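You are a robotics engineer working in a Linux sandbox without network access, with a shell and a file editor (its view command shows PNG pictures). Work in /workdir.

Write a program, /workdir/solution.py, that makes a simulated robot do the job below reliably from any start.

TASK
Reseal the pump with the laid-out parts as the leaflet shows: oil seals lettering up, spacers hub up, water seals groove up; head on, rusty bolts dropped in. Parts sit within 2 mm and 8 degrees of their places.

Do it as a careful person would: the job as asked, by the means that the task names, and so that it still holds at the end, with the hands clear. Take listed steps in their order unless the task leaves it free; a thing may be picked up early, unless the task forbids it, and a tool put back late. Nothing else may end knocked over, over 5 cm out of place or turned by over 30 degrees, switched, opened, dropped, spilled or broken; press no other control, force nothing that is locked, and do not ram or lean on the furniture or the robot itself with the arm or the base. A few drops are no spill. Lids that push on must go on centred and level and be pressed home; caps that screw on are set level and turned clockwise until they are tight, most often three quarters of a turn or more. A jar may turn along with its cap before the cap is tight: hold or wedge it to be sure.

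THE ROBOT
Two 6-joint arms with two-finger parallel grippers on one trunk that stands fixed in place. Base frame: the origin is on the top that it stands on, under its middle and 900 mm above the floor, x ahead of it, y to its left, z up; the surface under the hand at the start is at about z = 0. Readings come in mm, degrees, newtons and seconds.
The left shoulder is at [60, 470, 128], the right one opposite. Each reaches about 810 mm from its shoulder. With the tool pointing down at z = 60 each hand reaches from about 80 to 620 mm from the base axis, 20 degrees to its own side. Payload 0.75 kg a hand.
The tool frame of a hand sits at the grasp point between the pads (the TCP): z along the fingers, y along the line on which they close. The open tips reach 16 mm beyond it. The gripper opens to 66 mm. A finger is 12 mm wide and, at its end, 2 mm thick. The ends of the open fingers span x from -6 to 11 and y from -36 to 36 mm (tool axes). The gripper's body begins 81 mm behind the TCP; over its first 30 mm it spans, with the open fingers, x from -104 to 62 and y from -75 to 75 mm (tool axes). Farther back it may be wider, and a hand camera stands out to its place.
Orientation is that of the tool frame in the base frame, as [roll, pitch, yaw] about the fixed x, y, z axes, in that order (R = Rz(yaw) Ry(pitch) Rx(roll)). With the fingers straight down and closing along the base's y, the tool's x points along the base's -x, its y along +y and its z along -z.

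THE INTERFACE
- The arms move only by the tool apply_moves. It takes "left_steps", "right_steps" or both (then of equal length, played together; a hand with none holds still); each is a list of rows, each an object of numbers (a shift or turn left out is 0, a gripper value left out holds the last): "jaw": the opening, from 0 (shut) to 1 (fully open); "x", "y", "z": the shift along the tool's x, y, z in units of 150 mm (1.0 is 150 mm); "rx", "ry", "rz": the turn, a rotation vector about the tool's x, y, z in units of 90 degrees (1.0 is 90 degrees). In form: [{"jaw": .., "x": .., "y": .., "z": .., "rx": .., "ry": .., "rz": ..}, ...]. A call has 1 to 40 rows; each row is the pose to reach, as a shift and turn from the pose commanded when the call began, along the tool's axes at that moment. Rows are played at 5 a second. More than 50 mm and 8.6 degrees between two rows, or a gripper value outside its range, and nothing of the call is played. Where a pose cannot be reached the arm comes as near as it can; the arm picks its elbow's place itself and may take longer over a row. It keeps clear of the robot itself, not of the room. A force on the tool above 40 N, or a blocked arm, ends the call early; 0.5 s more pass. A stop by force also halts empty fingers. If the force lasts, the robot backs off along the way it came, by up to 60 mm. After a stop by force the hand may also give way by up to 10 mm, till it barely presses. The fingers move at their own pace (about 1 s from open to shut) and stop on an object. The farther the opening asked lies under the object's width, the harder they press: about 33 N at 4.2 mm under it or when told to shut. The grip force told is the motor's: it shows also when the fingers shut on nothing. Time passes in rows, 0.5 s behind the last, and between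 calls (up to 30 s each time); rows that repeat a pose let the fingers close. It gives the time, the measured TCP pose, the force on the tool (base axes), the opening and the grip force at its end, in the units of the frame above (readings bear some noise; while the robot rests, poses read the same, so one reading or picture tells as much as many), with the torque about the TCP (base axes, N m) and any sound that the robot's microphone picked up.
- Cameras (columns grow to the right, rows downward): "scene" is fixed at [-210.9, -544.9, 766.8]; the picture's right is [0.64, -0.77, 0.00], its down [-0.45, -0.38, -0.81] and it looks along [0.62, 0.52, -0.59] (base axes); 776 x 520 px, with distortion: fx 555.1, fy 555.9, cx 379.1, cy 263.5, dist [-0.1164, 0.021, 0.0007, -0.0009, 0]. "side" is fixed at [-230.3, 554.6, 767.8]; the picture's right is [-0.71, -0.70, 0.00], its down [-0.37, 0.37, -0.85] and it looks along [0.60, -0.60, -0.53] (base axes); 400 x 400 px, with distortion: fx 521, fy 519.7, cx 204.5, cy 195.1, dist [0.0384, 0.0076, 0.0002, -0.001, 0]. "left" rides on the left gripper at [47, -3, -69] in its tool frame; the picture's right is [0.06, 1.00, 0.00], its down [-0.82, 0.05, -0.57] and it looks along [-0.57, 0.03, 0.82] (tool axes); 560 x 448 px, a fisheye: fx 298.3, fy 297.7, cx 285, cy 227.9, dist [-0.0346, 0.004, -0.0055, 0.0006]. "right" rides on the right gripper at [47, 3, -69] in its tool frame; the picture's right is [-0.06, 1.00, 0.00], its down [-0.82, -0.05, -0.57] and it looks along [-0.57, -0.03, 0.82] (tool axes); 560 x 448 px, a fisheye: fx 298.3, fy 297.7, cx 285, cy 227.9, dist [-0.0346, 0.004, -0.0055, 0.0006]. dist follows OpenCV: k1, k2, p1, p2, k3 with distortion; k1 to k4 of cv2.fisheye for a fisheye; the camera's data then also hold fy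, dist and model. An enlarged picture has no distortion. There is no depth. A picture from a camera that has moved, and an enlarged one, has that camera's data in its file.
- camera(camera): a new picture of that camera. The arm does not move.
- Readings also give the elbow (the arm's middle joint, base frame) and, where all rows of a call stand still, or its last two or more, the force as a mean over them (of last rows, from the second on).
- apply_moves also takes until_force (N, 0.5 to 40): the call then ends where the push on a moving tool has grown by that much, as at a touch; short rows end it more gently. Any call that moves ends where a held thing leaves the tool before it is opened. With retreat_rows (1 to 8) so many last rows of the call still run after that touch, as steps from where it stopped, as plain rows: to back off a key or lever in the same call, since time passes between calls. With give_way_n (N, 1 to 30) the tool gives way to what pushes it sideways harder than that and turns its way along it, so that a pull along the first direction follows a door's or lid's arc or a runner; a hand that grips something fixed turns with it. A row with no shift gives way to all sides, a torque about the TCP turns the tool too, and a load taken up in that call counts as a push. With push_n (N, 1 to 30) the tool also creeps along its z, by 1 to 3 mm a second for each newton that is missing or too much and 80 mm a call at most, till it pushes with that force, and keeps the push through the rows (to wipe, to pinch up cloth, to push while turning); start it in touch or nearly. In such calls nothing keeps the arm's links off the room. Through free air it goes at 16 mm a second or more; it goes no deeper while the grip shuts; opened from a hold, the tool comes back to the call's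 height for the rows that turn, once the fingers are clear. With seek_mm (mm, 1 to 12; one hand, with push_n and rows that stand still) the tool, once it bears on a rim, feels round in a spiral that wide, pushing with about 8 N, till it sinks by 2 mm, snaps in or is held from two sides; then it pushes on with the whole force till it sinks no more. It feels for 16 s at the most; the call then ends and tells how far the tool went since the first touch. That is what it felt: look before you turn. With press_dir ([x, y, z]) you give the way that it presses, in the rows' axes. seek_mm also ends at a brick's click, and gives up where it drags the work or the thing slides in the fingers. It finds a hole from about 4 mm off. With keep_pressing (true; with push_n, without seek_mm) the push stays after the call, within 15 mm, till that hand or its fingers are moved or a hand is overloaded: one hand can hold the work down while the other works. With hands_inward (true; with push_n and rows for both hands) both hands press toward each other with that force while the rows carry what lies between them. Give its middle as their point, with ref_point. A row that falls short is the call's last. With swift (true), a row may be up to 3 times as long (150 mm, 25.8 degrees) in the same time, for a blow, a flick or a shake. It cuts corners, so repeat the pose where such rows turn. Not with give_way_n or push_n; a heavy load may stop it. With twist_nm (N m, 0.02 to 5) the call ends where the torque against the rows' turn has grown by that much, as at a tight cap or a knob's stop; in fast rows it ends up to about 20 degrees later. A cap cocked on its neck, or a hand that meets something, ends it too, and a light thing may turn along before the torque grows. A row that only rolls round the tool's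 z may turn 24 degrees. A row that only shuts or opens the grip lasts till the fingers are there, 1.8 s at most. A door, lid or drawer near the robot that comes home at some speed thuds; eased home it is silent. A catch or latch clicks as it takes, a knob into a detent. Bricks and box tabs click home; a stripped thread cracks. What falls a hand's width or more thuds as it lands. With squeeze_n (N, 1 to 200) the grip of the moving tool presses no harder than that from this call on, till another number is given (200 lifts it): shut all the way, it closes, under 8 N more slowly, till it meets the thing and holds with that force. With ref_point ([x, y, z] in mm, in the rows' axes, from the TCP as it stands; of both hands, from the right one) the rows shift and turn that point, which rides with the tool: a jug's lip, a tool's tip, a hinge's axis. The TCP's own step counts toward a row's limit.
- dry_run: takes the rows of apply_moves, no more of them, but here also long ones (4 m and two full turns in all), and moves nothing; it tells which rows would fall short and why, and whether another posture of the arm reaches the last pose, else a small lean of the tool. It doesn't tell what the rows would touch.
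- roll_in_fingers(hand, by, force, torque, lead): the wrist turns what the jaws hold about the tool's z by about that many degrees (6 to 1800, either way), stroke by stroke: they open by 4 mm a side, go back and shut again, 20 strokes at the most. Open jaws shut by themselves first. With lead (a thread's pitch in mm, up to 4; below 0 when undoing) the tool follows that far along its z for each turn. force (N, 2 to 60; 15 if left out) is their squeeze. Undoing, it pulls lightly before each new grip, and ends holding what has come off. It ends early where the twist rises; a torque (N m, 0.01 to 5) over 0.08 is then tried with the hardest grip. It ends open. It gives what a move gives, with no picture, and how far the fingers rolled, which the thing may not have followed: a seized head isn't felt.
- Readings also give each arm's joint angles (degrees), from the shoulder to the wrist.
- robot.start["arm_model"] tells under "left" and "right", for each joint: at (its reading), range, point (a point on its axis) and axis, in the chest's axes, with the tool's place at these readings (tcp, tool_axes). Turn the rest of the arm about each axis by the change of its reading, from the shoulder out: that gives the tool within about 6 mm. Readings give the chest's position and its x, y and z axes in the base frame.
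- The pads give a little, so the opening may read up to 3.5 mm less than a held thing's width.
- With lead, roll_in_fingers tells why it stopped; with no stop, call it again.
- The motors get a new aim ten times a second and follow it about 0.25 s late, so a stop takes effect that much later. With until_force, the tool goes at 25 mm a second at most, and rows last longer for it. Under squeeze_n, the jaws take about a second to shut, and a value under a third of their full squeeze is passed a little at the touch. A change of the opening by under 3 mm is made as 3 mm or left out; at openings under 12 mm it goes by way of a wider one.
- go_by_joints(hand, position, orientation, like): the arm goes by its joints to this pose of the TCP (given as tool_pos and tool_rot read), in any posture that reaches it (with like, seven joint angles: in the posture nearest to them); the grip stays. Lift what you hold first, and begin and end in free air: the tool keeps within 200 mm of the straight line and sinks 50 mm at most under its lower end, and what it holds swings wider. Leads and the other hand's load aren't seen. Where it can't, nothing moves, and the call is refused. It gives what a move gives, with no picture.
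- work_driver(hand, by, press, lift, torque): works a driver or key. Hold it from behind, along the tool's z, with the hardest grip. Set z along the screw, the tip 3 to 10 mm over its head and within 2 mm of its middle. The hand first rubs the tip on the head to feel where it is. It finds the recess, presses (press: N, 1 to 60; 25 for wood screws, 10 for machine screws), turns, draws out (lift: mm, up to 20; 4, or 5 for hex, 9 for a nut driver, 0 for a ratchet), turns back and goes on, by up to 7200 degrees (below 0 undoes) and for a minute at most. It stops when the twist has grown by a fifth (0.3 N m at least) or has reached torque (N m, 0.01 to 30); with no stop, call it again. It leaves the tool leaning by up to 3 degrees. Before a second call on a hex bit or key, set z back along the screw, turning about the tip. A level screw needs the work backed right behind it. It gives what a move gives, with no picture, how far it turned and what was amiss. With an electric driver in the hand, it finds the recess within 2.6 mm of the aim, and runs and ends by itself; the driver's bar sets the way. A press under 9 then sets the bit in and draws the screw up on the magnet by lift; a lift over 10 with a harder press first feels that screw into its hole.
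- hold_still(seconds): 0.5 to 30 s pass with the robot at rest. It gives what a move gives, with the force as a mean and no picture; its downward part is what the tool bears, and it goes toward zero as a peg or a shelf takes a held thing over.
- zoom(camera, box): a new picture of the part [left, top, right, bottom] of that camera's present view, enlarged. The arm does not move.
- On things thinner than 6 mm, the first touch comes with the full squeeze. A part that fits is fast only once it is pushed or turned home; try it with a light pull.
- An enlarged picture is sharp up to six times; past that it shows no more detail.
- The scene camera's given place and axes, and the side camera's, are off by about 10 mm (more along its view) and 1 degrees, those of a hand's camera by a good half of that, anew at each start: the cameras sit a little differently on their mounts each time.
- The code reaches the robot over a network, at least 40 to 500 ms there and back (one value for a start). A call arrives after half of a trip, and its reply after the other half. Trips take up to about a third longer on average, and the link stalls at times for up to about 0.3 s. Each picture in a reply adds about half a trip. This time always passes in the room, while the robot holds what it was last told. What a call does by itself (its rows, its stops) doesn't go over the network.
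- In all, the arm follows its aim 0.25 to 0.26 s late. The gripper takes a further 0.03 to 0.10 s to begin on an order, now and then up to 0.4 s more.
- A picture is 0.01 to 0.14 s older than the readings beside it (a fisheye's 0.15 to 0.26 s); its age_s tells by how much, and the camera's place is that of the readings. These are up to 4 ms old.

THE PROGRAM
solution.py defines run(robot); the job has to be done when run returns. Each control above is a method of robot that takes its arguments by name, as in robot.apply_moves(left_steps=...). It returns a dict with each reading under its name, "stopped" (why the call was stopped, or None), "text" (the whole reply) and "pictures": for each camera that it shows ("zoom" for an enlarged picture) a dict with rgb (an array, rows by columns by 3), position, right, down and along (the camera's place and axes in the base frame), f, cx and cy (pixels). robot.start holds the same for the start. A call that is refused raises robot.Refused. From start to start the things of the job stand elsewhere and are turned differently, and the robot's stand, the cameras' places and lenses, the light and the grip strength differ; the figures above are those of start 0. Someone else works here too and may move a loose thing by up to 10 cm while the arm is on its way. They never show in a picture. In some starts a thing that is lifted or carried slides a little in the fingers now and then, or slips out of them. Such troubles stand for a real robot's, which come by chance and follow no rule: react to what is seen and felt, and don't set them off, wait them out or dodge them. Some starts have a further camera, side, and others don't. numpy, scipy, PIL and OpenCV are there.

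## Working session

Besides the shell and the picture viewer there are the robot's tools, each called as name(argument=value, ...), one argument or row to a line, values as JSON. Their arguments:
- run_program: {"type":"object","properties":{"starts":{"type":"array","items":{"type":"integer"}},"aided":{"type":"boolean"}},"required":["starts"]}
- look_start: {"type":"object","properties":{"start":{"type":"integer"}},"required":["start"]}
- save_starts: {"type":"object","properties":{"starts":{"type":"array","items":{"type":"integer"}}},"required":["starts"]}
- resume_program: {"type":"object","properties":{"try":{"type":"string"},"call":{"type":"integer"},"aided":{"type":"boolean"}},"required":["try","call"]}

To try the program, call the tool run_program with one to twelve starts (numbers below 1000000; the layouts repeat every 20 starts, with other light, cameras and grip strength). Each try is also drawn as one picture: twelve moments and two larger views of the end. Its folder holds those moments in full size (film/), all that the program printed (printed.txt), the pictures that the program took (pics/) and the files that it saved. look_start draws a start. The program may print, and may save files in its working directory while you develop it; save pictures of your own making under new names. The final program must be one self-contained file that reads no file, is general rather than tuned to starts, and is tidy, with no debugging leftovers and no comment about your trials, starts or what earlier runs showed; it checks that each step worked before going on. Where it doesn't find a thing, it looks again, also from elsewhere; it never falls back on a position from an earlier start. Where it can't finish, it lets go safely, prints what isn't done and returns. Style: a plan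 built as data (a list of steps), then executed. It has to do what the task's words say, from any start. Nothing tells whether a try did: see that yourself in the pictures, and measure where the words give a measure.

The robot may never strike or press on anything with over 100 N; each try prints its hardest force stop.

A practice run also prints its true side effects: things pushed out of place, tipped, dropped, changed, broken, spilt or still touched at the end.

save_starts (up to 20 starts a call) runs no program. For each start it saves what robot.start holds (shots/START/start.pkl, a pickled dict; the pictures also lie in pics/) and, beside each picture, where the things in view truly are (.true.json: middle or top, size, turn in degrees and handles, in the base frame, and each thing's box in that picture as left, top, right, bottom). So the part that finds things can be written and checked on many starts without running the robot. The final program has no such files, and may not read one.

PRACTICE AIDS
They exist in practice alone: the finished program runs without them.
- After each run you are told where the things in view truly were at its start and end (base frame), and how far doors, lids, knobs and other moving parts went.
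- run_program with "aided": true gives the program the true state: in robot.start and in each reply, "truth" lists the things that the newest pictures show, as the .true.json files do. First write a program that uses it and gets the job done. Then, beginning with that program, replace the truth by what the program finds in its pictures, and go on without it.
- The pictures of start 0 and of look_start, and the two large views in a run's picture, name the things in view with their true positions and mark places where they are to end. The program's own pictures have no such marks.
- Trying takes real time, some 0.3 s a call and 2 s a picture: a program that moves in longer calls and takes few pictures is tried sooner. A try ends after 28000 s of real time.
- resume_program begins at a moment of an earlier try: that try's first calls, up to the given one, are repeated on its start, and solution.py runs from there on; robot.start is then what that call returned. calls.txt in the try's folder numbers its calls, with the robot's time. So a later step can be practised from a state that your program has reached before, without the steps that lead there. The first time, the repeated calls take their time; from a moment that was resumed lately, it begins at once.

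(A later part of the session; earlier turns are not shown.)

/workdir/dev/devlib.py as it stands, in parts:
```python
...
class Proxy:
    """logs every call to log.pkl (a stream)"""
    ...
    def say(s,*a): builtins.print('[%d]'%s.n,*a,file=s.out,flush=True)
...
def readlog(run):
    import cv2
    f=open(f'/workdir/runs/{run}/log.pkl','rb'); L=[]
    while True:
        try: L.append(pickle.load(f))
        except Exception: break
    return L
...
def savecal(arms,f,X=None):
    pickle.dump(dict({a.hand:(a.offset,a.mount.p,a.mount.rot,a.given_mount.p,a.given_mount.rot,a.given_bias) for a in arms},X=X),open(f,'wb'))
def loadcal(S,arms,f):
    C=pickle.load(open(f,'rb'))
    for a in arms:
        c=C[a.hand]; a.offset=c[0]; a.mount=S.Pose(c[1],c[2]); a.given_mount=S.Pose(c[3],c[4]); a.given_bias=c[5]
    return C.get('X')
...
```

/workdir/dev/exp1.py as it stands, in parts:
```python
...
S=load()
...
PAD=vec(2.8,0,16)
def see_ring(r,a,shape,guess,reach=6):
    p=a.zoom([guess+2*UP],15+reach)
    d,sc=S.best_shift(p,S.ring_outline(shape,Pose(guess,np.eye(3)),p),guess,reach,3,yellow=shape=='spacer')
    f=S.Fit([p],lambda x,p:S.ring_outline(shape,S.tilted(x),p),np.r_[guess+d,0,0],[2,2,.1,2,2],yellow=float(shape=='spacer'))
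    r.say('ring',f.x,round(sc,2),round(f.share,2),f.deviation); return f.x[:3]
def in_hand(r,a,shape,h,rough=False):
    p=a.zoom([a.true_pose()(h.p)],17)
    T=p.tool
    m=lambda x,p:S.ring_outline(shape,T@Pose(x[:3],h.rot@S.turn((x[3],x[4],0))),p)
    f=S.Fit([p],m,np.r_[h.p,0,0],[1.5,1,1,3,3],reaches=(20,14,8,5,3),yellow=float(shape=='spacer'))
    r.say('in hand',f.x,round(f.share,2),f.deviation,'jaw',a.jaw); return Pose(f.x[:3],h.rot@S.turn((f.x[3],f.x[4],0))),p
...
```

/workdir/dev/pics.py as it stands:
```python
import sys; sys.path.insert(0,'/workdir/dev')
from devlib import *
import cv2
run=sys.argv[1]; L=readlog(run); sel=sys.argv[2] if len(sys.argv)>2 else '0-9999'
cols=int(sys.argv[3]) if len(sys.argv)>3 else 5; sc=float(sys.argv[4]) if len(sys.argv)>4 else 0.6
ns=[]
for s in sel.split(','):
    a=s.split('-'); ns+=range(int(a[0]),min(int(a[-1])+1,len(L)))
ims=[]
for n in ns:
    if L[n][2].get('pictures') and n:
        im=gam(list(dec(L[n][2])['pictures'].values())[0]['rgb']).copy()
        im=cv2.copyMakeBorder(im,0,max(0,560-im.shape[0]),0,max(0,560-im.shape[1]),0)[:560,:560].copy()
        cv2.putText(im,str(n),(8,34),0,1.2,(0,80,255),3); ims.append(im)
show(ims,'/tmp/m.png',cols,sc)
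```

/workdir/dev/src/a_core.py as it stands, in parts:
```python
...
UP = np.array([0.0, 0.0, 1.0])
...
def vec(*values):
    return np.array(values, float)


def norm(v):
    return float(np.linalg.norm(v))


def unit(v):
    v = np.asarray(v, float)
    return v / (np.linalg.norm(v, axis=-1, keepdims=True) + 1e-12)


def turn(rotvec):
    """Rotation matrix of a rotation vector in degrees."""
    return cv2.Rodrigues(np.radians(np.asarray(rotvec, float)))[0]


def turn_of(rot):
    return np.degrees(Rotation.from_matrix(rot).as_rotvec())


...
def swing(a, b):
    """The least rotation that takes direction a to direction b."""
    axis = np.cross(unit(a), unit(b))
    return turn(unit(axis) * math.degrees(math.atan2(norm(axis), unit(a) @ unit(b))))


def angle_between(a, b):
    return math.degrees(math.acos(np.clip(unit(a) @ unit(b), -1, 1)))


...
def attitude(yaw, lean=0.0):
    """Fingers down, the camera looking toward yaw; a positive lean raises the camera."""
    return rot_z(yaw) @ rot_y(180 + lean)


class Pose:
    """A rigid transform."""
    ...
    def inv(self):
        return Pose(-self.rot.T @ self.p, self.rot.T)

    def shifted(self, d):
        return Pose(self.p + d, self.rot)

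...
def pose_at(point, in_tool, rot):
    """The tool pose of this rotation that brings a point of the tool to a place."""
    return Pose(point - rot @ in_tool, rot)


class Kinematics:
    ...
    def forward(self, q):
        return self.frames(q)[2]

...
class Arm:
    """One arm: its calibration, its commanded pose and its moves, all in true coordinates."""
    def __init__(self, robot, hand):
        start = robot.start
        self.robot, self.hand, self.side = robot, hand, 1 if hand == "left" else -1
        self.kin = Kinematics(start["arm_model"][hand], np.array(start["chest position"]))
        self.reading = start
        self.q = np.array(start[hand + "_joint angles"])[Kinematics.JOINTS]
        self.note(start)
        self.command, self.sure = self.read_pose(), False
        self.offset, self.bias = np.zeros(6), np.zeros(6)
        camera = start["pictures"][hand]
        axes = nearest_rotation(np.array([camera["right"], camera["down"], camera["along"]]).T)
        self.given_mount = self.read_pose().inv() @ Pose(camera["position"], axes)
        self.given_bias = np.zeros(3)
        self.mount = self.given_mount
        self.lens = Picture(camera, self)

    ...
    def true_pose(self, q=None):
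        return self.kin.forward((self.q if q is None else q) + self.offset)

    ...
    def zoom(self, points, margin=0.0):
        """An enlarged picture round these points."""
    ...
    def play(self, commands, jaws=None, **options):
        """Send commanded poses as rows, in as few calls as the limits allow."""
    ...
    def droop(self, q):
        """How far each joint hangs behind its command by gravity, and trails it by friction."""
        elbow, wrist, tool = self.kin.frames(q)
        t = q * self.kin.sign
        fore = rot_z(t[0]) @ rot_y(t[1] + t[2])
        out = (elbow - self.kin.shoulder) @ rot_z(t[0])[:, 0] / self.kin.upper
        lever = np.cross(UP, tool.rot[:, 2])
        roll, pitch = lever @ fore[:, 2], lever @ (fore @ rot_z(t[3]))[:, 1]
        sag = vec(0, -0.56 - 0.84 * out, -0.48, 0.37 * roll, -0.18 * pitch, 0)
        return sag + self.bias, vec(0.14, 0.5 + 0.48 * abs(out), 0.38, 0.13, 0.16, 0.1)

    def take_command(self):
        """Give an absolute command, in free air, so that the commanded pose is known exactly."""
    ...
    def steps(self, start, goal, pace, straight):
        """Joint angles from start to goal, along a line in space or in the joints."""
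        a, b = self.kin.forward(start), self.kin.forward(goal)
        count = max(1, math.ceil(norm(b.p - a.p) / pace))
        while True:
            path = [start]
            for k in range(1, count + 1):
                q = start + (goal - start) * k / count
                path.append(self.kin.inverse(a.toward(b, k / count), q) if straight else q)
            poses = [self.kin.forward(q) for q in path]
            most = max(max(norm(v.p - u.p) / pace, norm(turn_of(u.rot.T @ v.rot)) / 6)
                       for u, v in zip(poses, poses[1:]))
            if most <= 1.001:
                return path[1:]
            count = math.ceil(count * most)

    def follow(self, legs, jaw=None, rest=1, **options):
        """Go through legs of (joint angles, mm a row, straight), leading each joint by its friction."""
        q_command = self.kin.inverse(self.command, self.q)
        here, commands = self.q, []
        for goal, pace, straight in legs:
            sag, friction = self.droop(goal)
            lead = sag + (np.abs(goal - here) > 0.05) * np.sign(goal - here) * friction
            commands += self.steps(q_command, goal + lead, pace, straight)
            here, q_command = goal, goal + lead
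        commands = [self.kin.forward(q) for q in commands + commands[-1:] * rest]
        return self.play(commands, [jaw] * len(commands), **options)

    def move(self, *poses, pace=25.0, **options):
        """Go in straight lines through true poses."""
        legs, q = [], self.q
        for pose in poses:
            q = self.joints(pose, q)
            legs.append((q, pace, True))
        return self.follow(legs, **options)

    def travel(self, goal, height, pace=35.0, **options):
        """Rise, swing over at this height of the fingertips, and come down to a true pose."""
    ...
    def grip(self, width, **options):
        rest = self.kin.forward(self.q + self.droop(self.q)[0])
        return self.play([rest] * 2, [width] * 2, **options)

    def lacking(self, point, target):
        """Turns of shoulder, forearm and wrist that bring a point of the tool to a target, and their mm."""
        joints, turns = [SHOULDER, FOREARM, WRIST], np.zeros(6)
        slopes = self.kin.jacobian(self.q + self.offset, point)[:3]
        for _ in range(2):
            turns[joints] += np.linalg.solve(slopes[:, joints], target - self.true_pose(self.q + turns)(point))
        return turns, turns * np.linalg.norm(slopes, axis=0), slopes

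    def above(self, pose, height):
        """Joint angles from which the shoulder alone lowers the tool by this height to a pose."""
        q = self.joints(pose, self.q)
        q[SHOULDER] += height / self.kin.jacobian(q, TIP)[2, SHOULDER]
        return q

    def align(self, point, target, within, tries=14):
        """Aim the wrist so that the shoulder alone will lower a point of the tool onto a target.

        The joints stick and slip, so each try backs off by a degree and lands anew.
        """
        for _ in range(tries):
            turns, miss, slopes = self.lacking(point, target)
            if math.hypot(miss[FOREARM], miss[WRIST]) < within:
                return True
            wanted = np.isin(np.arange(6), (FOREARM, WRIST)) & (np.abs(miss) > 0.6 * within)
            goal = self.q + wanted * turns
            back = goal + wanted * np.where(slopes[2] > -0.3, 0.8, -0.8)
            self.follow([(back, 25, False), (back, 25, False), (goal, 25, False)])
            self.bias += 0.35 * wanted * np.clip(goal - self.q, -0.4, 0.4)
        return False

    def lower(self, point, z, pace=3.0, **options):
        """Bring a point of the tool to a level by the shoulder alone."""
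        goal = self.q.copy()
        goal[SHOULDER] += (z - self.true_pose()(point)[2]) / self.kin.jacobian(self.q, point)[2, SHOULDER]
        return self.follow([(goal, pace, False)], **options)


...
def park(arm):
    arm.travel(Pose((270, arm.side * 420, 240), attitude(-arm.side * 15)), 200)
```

```bash
cd /workdir; cat > /tmp/a.py <<'E'
import sys; sys.path.insert(0,'/workdir/dev')
from devlib import *
L=readlog('011_start0')
last=None
for n,(name,k,r) in enumerate(L):
    if name=='apply_moves' and 'left_steps' in k and 'jaw' in k['left_steps'][-1]: print(n,round(k['left_steps'][-1]['jaw']*66,1),len(k['left_steps']),r['left_gripper_width'],r['left_gripper_force'],'next',[ (x[2]['left_gripper_width'],x[2]['left_gripper_force']) for x in L[n+1:n+3] if 'left_gripper_width' in x[2]])
E
python /tmp/a.py | tail -32; python dev/pics.py 011_start0 28-30,72-74,80-82,188-190,211-213,266-268,339,348-350,381,385-387,484-486,492-494 6 0.55
```

```text
3 36.0 24 36.0 0.0 next [(29.1, 0.1)]
5 29.0 2 29.1 0.1 next [(29.1, 0.1), (28.7, 0.0)]
8 0.0 2 19.4 7.7 next [(19.6, 7.4)]
173 36.0 2 36.4 0.1 next [(36.4, 0.0), (36.4, 0.0)]
175 36.0 13 36.4 0.0 next [(36.4, 0.1)]
177 35.0 2 36.4 0.1 next [(36.4, 0.1), (36.4, 0.1)]
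180 0.0 2 20.6 0.0 next [(17.7, 12.6)]
228 36.0 2 35.7 0.1 next [(35.7, 0.2), (35.7, 0.0)]
230 36.0 11 35.7 0.0 next [(35.7, 0.1)]
232 35.0 2 35.7 0.1 next [(35.7, 0.1), (35.7, 0.2)]
236 0.0 2 22.8 0.1 next [(17.7, 16.2)]
250 36.0 2 35.5 0.0 next [(35.5, 0.1), (35.5, 0.0)]
252 36.0 11 35.5 0.0 next [(35.5, 0.0)]
254 35.0 2 35.5 0.0 next [(35.5, 0.0), (18.0, 6.4)]
256 0.0 2 18.0 6.4 next [(17.7, 13.2)]
330 36.0 2 35.7 0.1 next [(35.7, 0.0), (35.7, 0.1)]
332 36.0 15 35.7 0.1 next [(29.8, 0.1)]
334 30.0 3 29.8 0.1 next [(29.8, 0.1), (29.8, 0.0)]
337 0.0 2 24.5 1.3 next [(18.2, 3.2)]
372 36.0 2 36.2 0.0 next [(36.2, 0.0), (36.2, 0.1)]
374 36.0 12 36.2 0.1 next [(30.3, 0.0)]
376 30.0 2 30.3 0.0 next [(30.3, 0.1), (30.3, 0.5)]
379 0.0 2 20.1 4.8 next [(19.2, 1.6)]
424 36.0 2 36.7 0.5 next [(36.4, 0.2), (36.4, 0.2)]
426 36.0 12 36.4 0.2 next [(30.4, 0.0)]
428 30.0 2 30.4 0.0 next [(30.4, 0.0), (30.4, 0.1)]
433 0.0 2 18.9 2.9 next [(18.7, 3.4)]
466 36.0 2 35.7 0.0 next [(35.7, 0.0), (35.7, 0.0)]
468 36.0 11 35.7 0.0 next [(29.8, 0.1)]
470 30.0 2 29.8 0.1 next [(29.8, 0.1), (29.8, 0.0)]
475 0.0 2 20.4 1.2 next [(18.2, 3.6)]
499 36.0 2 36.2 0.0 next [(36.2, 0.1)]
```

View /tmp/m.png

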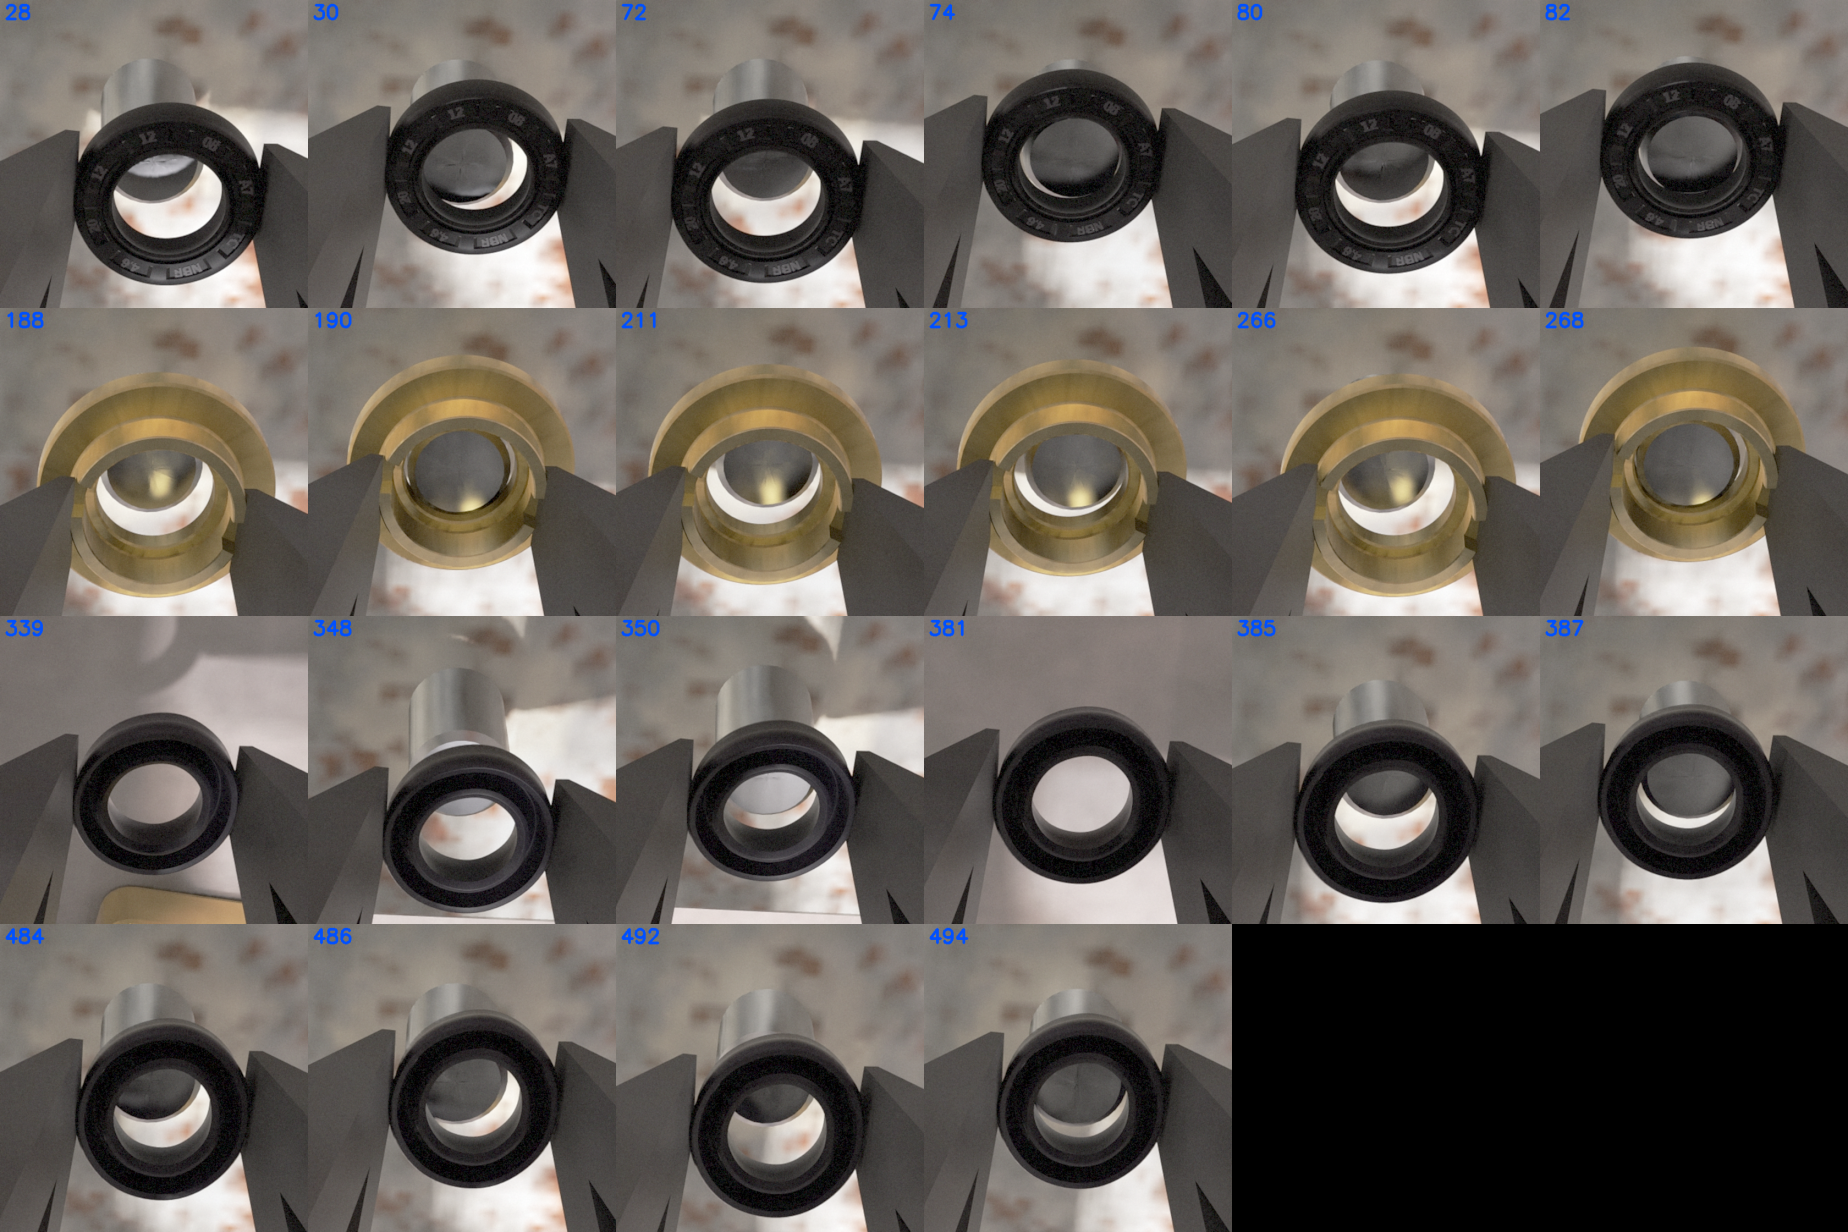

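```bash
cd /workdir; python - <<'E'
f='dev/src/a_core.py'; s=open(f).read()
a=s.index('    def follow('); b=s.index('    def move(')
s=s[:a]+'''    def follow(self, legs, jaw=None, rest=1, **options):
        """Go through legs of (joint angles, mm a row, straight), leading each joint by its friction."""
        path, commands = [self.q], []
        for goal, pace, straight in legs:
            path += self.steps(path[-1], goal, pace, straight)
        for before, q in zip(path, path[1:]):
            sag, friction = self.droop(q)
            commands.append(self.kin.forward(q + sag + friction * np.clip((q - before) / 0.03, -1, 1)))
        commands += commands[-1:] * rest
        return self.play(commands, [jaw] * len(commands), **options)

'''+s[b:]
s=s.replace("norm(turn_of(u.rot.T @ v.rot)) / 6)","norm(turn_of(u.rot.T @ v.rot)) / 5)")
s=s.replace("self.follow([(back, 25, False), (back, 25, False), (goal, 25, False)])","self.follow([(back, 25, False), (goal, 2, False)])")
s=s.replace("            self.bias += 0.35 * wanted * np.clip(goal - self.q, -0.4, 0.4)\n","")
s=s.replace("return sag + self.bias,","return sag,").replace("self.offset, self.bias = np.zeros(6), np.zeros(6)","self.offset = np.zeros(6)")
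s=s.replace('''        return self.play([rest] * 2, [width] * 2, **options)
''','''        return self.play([rest] * 3, [None, width, width], **options)
''')
open(f,'w').write(s)
E
cat > dev/exp2.py <<'E'
import sys; sys.path.insert(0,'/workdir/dev')
from exp1 import *
def pick(r,a,shape,guess,squeeze,yaw=-90,lean=0):
    rot=attitude(yaw,lean); d=unit(PAD-a.mount.p)
    a.travel(pose_at(guess,PAD+d*22,rot),125,jaw=36)
    c=see_ring(r,a,shape,guess)
    w=2*S.TUBES[shape][0][0]; z=4.2 if shape=='spacer' else 0
    a.follow([(a.above(pose_at(c+z*UP,PAD,rot),10),20,True)],jaw=w+9)
    a.align(PAD,c+z*UP,1.0)
    a.lower(PAD,z or -1.5); r.say('down',a.true_pose()(PAD)-c)
    if shape=='water seal':
        want=squeeze; ask=want
        for i in range(5):
            a.grip(ask,squeeze_n=200); r.say('jaw',ask,a.jaw,a.reading['left_gripper_force'])
            if abs(a.jaw-want)<0.25: break
            a.grip(want+4)
    else: a.grip(0,squeeze_n=squeeze)
    r.say('gripped',a.true_pose()(PAD)-c,a.jaw,a.reading[a.hand+'_gripper_force'])
    h=a.true_pose().inv()@Pose(c,np.eye(3)); h.p[1]=0; r.say('expect',h.p)
    a.move(a.true_pose().shifted(25*UP))
    return in_hand(r,a,shape,h)[0]
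def hook(r,a,shape,h,top,off,T=22):
    level=S.swing((attitude(-90,0)@h.rot)[:,2],UP)@attitude(-90,0); low=vec(0,-1,0)
    at=lambda c,z,t: pose_at(top+off+c*low+z*UP,h.p,S.turn(np.cross(UP,low)*t)@level)
    a.travel(at(2,9,T),112)
    p=a.zoom([top],17)
    a.align(h.p,at(2,2.2,T)(h.p),0.7,4); r.say('aligned',a.lacking(h.p,at(2,2.2,T)(h.p))[1])
    a.move(at(2,2.2,T),at(-1.2,-.3,T),at(-1.2,-1.8,T/2),at(-.8,-4,2),at(0,-7,0),pace=1.5)
    e=a.true_pose()(h.p)-top
    a.zoom([top],17)
    a.move(at(0,20,0),pace=6)
    h2=in_hand(r,a,shape,h)[0]
    r.say('RESULT',shape,off,'end',e,'tilt',round(S.angle_between(h2.rot[:,2],h.rot[:,2]),1),'slid',h2.p-h.p)
    return h2
def run(robot):
    r=Proxy(robot); arms=[S.Arm(r,h) for h in S.HANDS]; L,R=arms
    loadcal(S,arms,'/workdir/runs/006_start0/cal.pkl'); savecal(arms,'cal.pkl')
    L.take_command(); S.park(R)
    pump=vec(390.25,207.4,81.2); top=pump+S.PLUNGERS[0]
    for shape,guess,sq in (('oil seal',(355,96,0),12),('spacer',(289,25,0),15),('water seal',(491,50,0),20.0)):
        r.say('=====',shape); guess=vec(*guess)
        h=pick(r,L,shape,guess,sq,lean=-5*(shape=='water seal'))
        if shape=='water seal': guess=vec(400,60,0)
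        offs=((0,0,0),(1,0,0),(-1,0,0),(0,1,0),(0,-1,0),(0,0,1),(0,0,-1),(0,0,0))
        for i,off in enumerate(offs):
            h2=hook(r,L,shape,h,top,vec(*off))
            moved=S.angle_between(h2.rot[:,2],-S.vec(0,0,1))>12 or norm(h2.p-h.p)>1.5; h=h2
            last=i==len(offs)-1
            if moved or last:
                rot=attitude(-90,0); L.travel(pose_at(guess+5*UP,h.p,rot),125); L.lower(h.p,0); L.grip(36,squeeze_n=200); L.move(L.true_pose().shifted(20*UP))
                if not last: h=pick(r,L,shape,guess,sq)
E
cp dev/exp2.py solution.py
```

```text
(no output)
```

run_program(
  starts=[0],
)

```text
start 0: the program ran to its end; ended at 373 s after 220 calls; force stops 0; side effects: none; picture: runs/012_start0/film.png
truly, at the start (base frame, mm): oil seal middle [211.0, -197.0, 2.0], turned 63.0 degrees; oil seal middle [441.0, 84.0, 2.0], turned 178.0 degrees; oil seal middle [355.0, 98.0, 2.0], turned 126.0 degrees; clean brass spacer middle [289.0, 27.0, 4.0], turned -12.0 degrees; clean brass spacer middle [439.0, 29.0, 4.0], turned 81.0 degrees; scuffed brass spacer middle [371.0, -260.0, 4.0], turned -100.0 degrees; water seal middle [343.0, -88.0, 4.0], turned -48.0 degrees; water seal middle [491.0, 51.0, 3.0], turned 167.0 degrees; water seal middle [265.0, -181.0, 3.0], turned -9.0 degrees; brass pump head middle [550.0, -29.0, 24.0], turned -9.0 degrees; rusty bolt middle [423.0, -32.0, 4.0], turned -19.0 degrees; rusty bolt middle [350.0, 10.0, 4.0], turned 0.0 degrees; rusty bolt middle [278.0, -18.0, 4.0], turned -179.0 degrees; rusty bolt middle [223.0, 19.0, 4.0], turned -124.0 degrees; rusty bolt middle [215.0, -69.0, 4.0], turned -72.0 degrees; right pump plunger middle [390.0, 180.0, 84.0], slid to -3.5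 (shut -4.0, open 4.0)
truly, at the end (base frame, mm): oil seal middle [211.0, -197.0, 2.0], turned 63.0 degrees; oil seal middle [441.0, 84.0, 2.0], turned 178.0 degrees; oil seal middle [354.0, 100.0, 2.0], turned 127.0 degrees; clean brass spacer middle [287.0, 29.0, 4.0], turned -12.0 degrees; clean brass spacer middle [439.0, 29.0, 4.0], turned 81.0 degrees; scuffed brass spacer middle [371.0, -260.0, 4.0], turned -100.0 degrees; water seal middle [343.0, -88.0, 4.0], turned -48.0 degrees; water seal middle [398.0, 64.0, 3.0], turned 173.0 degrees; water seal middle [265.0, -181.0, 3.0], turned -9.0 degrees; brass pump head middle [550.0, -29.0, 24.0], turned -9.0 degrees; rusty bolt middle [423.0, -32.0, 4.0], turned -19.0 degrees; rusty bolt middle [350.0, 10.0, 4.0], turned 0.0 degrees; rusty bolt middle [278.0, -18.0, 4.0], turned -179.0 degrees; rusty bolt middle [223.0, 19.0, 4.0], turned -124.0 degrees; rusty bolt middle [215.0, -69.0, 4.0], turned -72.0 degrees; small o-ring middle [350.0, -26.0, 1.0], turned -30.0 degrees
truly, parts that move: right pump plunger slides from -4 (shut) to 4 (open) mm: -3.5 at the start, -4.2 to 4.2 on the way, 2.5 at the end
```

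```bash
cd /workdir; cat runs/012_start0/out.txt | grep -v "in hand" | cut -c1-150
```

```text
[2] ===== oil seal
[4] ring [354.76  95.66  -0.01   3.07  -1.53] 0.8 0.55 [0.06 0.08 0.1  0.58 0.65]
[11] down [ 0.01  0.37 -0.76]
[12] gripped [ 0.21  0.26 -0.46] 19.4 9.1
[12] expect [ 2.54  0.   15.54]
[19] aligned [0.   7.95 0.   0.22 0.32 0.  ]
[23] RESULT oil seal [0. 0. 0.] end [ 0.12  0.73 -0.88] tilt 0.1 slid [-0.08  0.02  0.19]
[25] aligned [ 0.    6.71  0.   -0.57  0.06  0.  ]
[29] RESULT oil seal [1. 0. 0.] end [-0.2   0.41 -1.26] tilt 1.1 slid [ 0.09 -0.01  0.02]
[32] aligned [0.   5.92 0.   0.59 0.28 0.  ]
[36] RESULT oil seal [-1.  0.  0.] end [-0.02  0.33 -0.63] tilt 0.1 slid [-0.    0.01  0.03]
[38] aligned [ 0.    6.84  0.    0.11 -0.03  0.  ]
[42] RESULT oil seal [0. 1. 0.] end [-0.09  0.59 -1.65] tilt 0.2 slid [ 0.01 -0.01  0.02]
[48] aligned [ 0.    6.35  0.   -0.31 -1.68  0.  ]
[52] RESULT oil seal [ 0. -1.  0.] end [ 0.19 -0.99 -0.21] tilt 0.2 slid [ 0.04  0.01 -0.04]
[57] aligned [ 0.    5.46  0.    0.12 -0.24  0.  ]
[61] RESULT oil seal [0. 0. 1.] end [ 0.17  0.71 -1.43] tilt 0.1 slid [ 0.02 -0.02 -0.02]
[63] aligned [ 0.    6.79  0.    0.08 -0.59  0.  ]
[67] RESULT oil seal [ 0.  0. -1.] end [ 0.2   0.75 -1.7 ] tilt 0.1 slid [-0.01  0.01  0.04]
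[71] aligned [ 0.    6.71  0.   -0.31 -0.1   0.  ]
[75] RESULT oil seal [0. 0. 0.] end [-0.02  0.73 -1.62] tilt 0.2 slid [-0.01  0.01  0.03]
[79] ===== spacer
[81] ring [289.42  23.62  -0.02  -0.91   0.23] 0.84 0.6 [0.04 0.07 0.09 0.29 0.38]
[84] down [ 1.09 -0.62  5.04]
[85] gripped [ 1.46 -1.46  4.73] 17.7 12.6
[85] expect [ 4.3   0.   20.72]
[89] aligned [ 0.    4.44  0.    0.48 -0.05  0.  ]
[93] RESULT spacer [0. 0. 0.] end [-0.19 -0.44 -5.47] tilt 0.1 slid [-0.    0.01 -0.07]
[97] aligned [ 0.    2.28  0.   -0.33 -0.08  0.  ]
[101] RESULT spacer [1. 0. 0.] end [ 0.18 -0.1  -6.29] tilt 0.2 slid [-0.   -0.01 -0.04]
[104] aligned [ 0.    4.17  0.    0.01 -0.07  0.  ]
[108] RESULT spacer [-1.  0.  0.] end [-0.3   0.05 -6.93] tilt 0.9 slid [-0.12  0.    0.04]
[112] aligned [0.   3.62 0.   0.51 0.21 0.  ]
[116] RESULT spacer [0. 1. 0.] end [ 0.78 -0.03 -6.12] tilt 1.4 slid [-0.15  0.   -0.04]
[119] aligned [0.   4.28 0.   0.05 0.42 0.  ]
[123] RESULT spacer [ 0. -1.  0.] end [-0.16 -0.95 -7.07] tilt 0.1 slid [ 0.05 -0.02 -0.08]
[129] aligned [ 0.    4.63  0.    0.82 -0.9   0.  ]
[133] RESULT spacer [0. 0. 1.] end [-0.21  0.4  -6.1 ] tilt 0.6 slid [-0.07  0.    0.01]
[136] aligned [ 0.    4.88  0.   -0.15  0.32  0.  ]
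[140] RESULT spacer [ 0.  0. -1.] end [-0.46  0.02 -6.58] tilt 0.1 slid [-0.   -0.01 -0.  ]
[144] aligned [ 0.    6.1   0.   -0.38 -0.33  0.  ]
[148] RESULT spacer [0. 0. 0.] end [ 0.63  0.1  -6.77] tilt 1.5 slid [-0.23  0.04  0.12]
[152] ===== water seal
[154] ring [491.15  50.53   0.    -0.2   -0.52] 0.74 0.4 [0.07 0.11 0.1  0.53 0.73]
[158] down [ 0.08  0.62 -0.4 ]
[159] jaw 20.0 19.9 0.9
[159] gripped [-0.25  0.83 -0.19] 19.9 0.9
[159] expect [ 1.96  0.   15.89]
[165] aligned [ 0.    1.34  0.   -0.11 -0.58  0.  ]
[169] RESULT water seal [0. 0. 0.] end [-0.04  0.14 -3.47] tilt 2.8 slid [-0.92  0.11 -0.08]
[171] aligned [ 0.    6.76  0.    0.05 -0.42  0.  ]
[175] RESULT water seal [1. 0. 0.] end [ 1.53  0.33 -2.57] tilt 5.7 slid [-0.12  0.09 -0.49]
[178] aligned [ 0.    4.12  0.    0.63 -0.17  0.  ]
[182] RESULT water seal [-1.  0.  0.] end [ 0.15  0.59 -5.54] tilt 2.0 slid [-0.2  -0.12  0.13]
[184] aligned [ 0.    5.9   0.   -0.5  -0.46  0.  ]
[188] RESULT water seal [0. 1. 0.] end [-0.2   1.01 -4.  ] tilt 4.8 slid [-0.26  0.24 -1.  ]
[192] aligned [ 0.    4.    0.   -0.11 -0.32  0.  ]
[196] RESULT water seal [ 0. -1.  0.] end [ 0.69  0.08 -2.42] tilt 3.1 slid [-0.44  0.11 -0.83]
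[199] aligned [ 0.    3.22  0.    0.06 -0.44  0.  ]
[203] RESULT water seal [0. 0. 1.] end [ 0.51 -0.24 -4.16] tilt 0.8 slid [ 0.04 -0.01 -0.03]
[205] aligned [ 0.    6.17  0.    0.43 -0.26  0.  ]
[209] RESULT water seal [ 0.  0. -1.] end [ 0.27 -0.32 -5.66] tilt 1.1 slid [-0.06 -0.01 -0.  ]
[212] aligned [ 0.    3.77  0.   -0.53 -0.25  0.  ]
[216] RESULT water seal [0. 0. 0.] end [ 0.17 -0.11 -6.35] tilt 1.0 slid [-0.2  -0.01  0.21]
```

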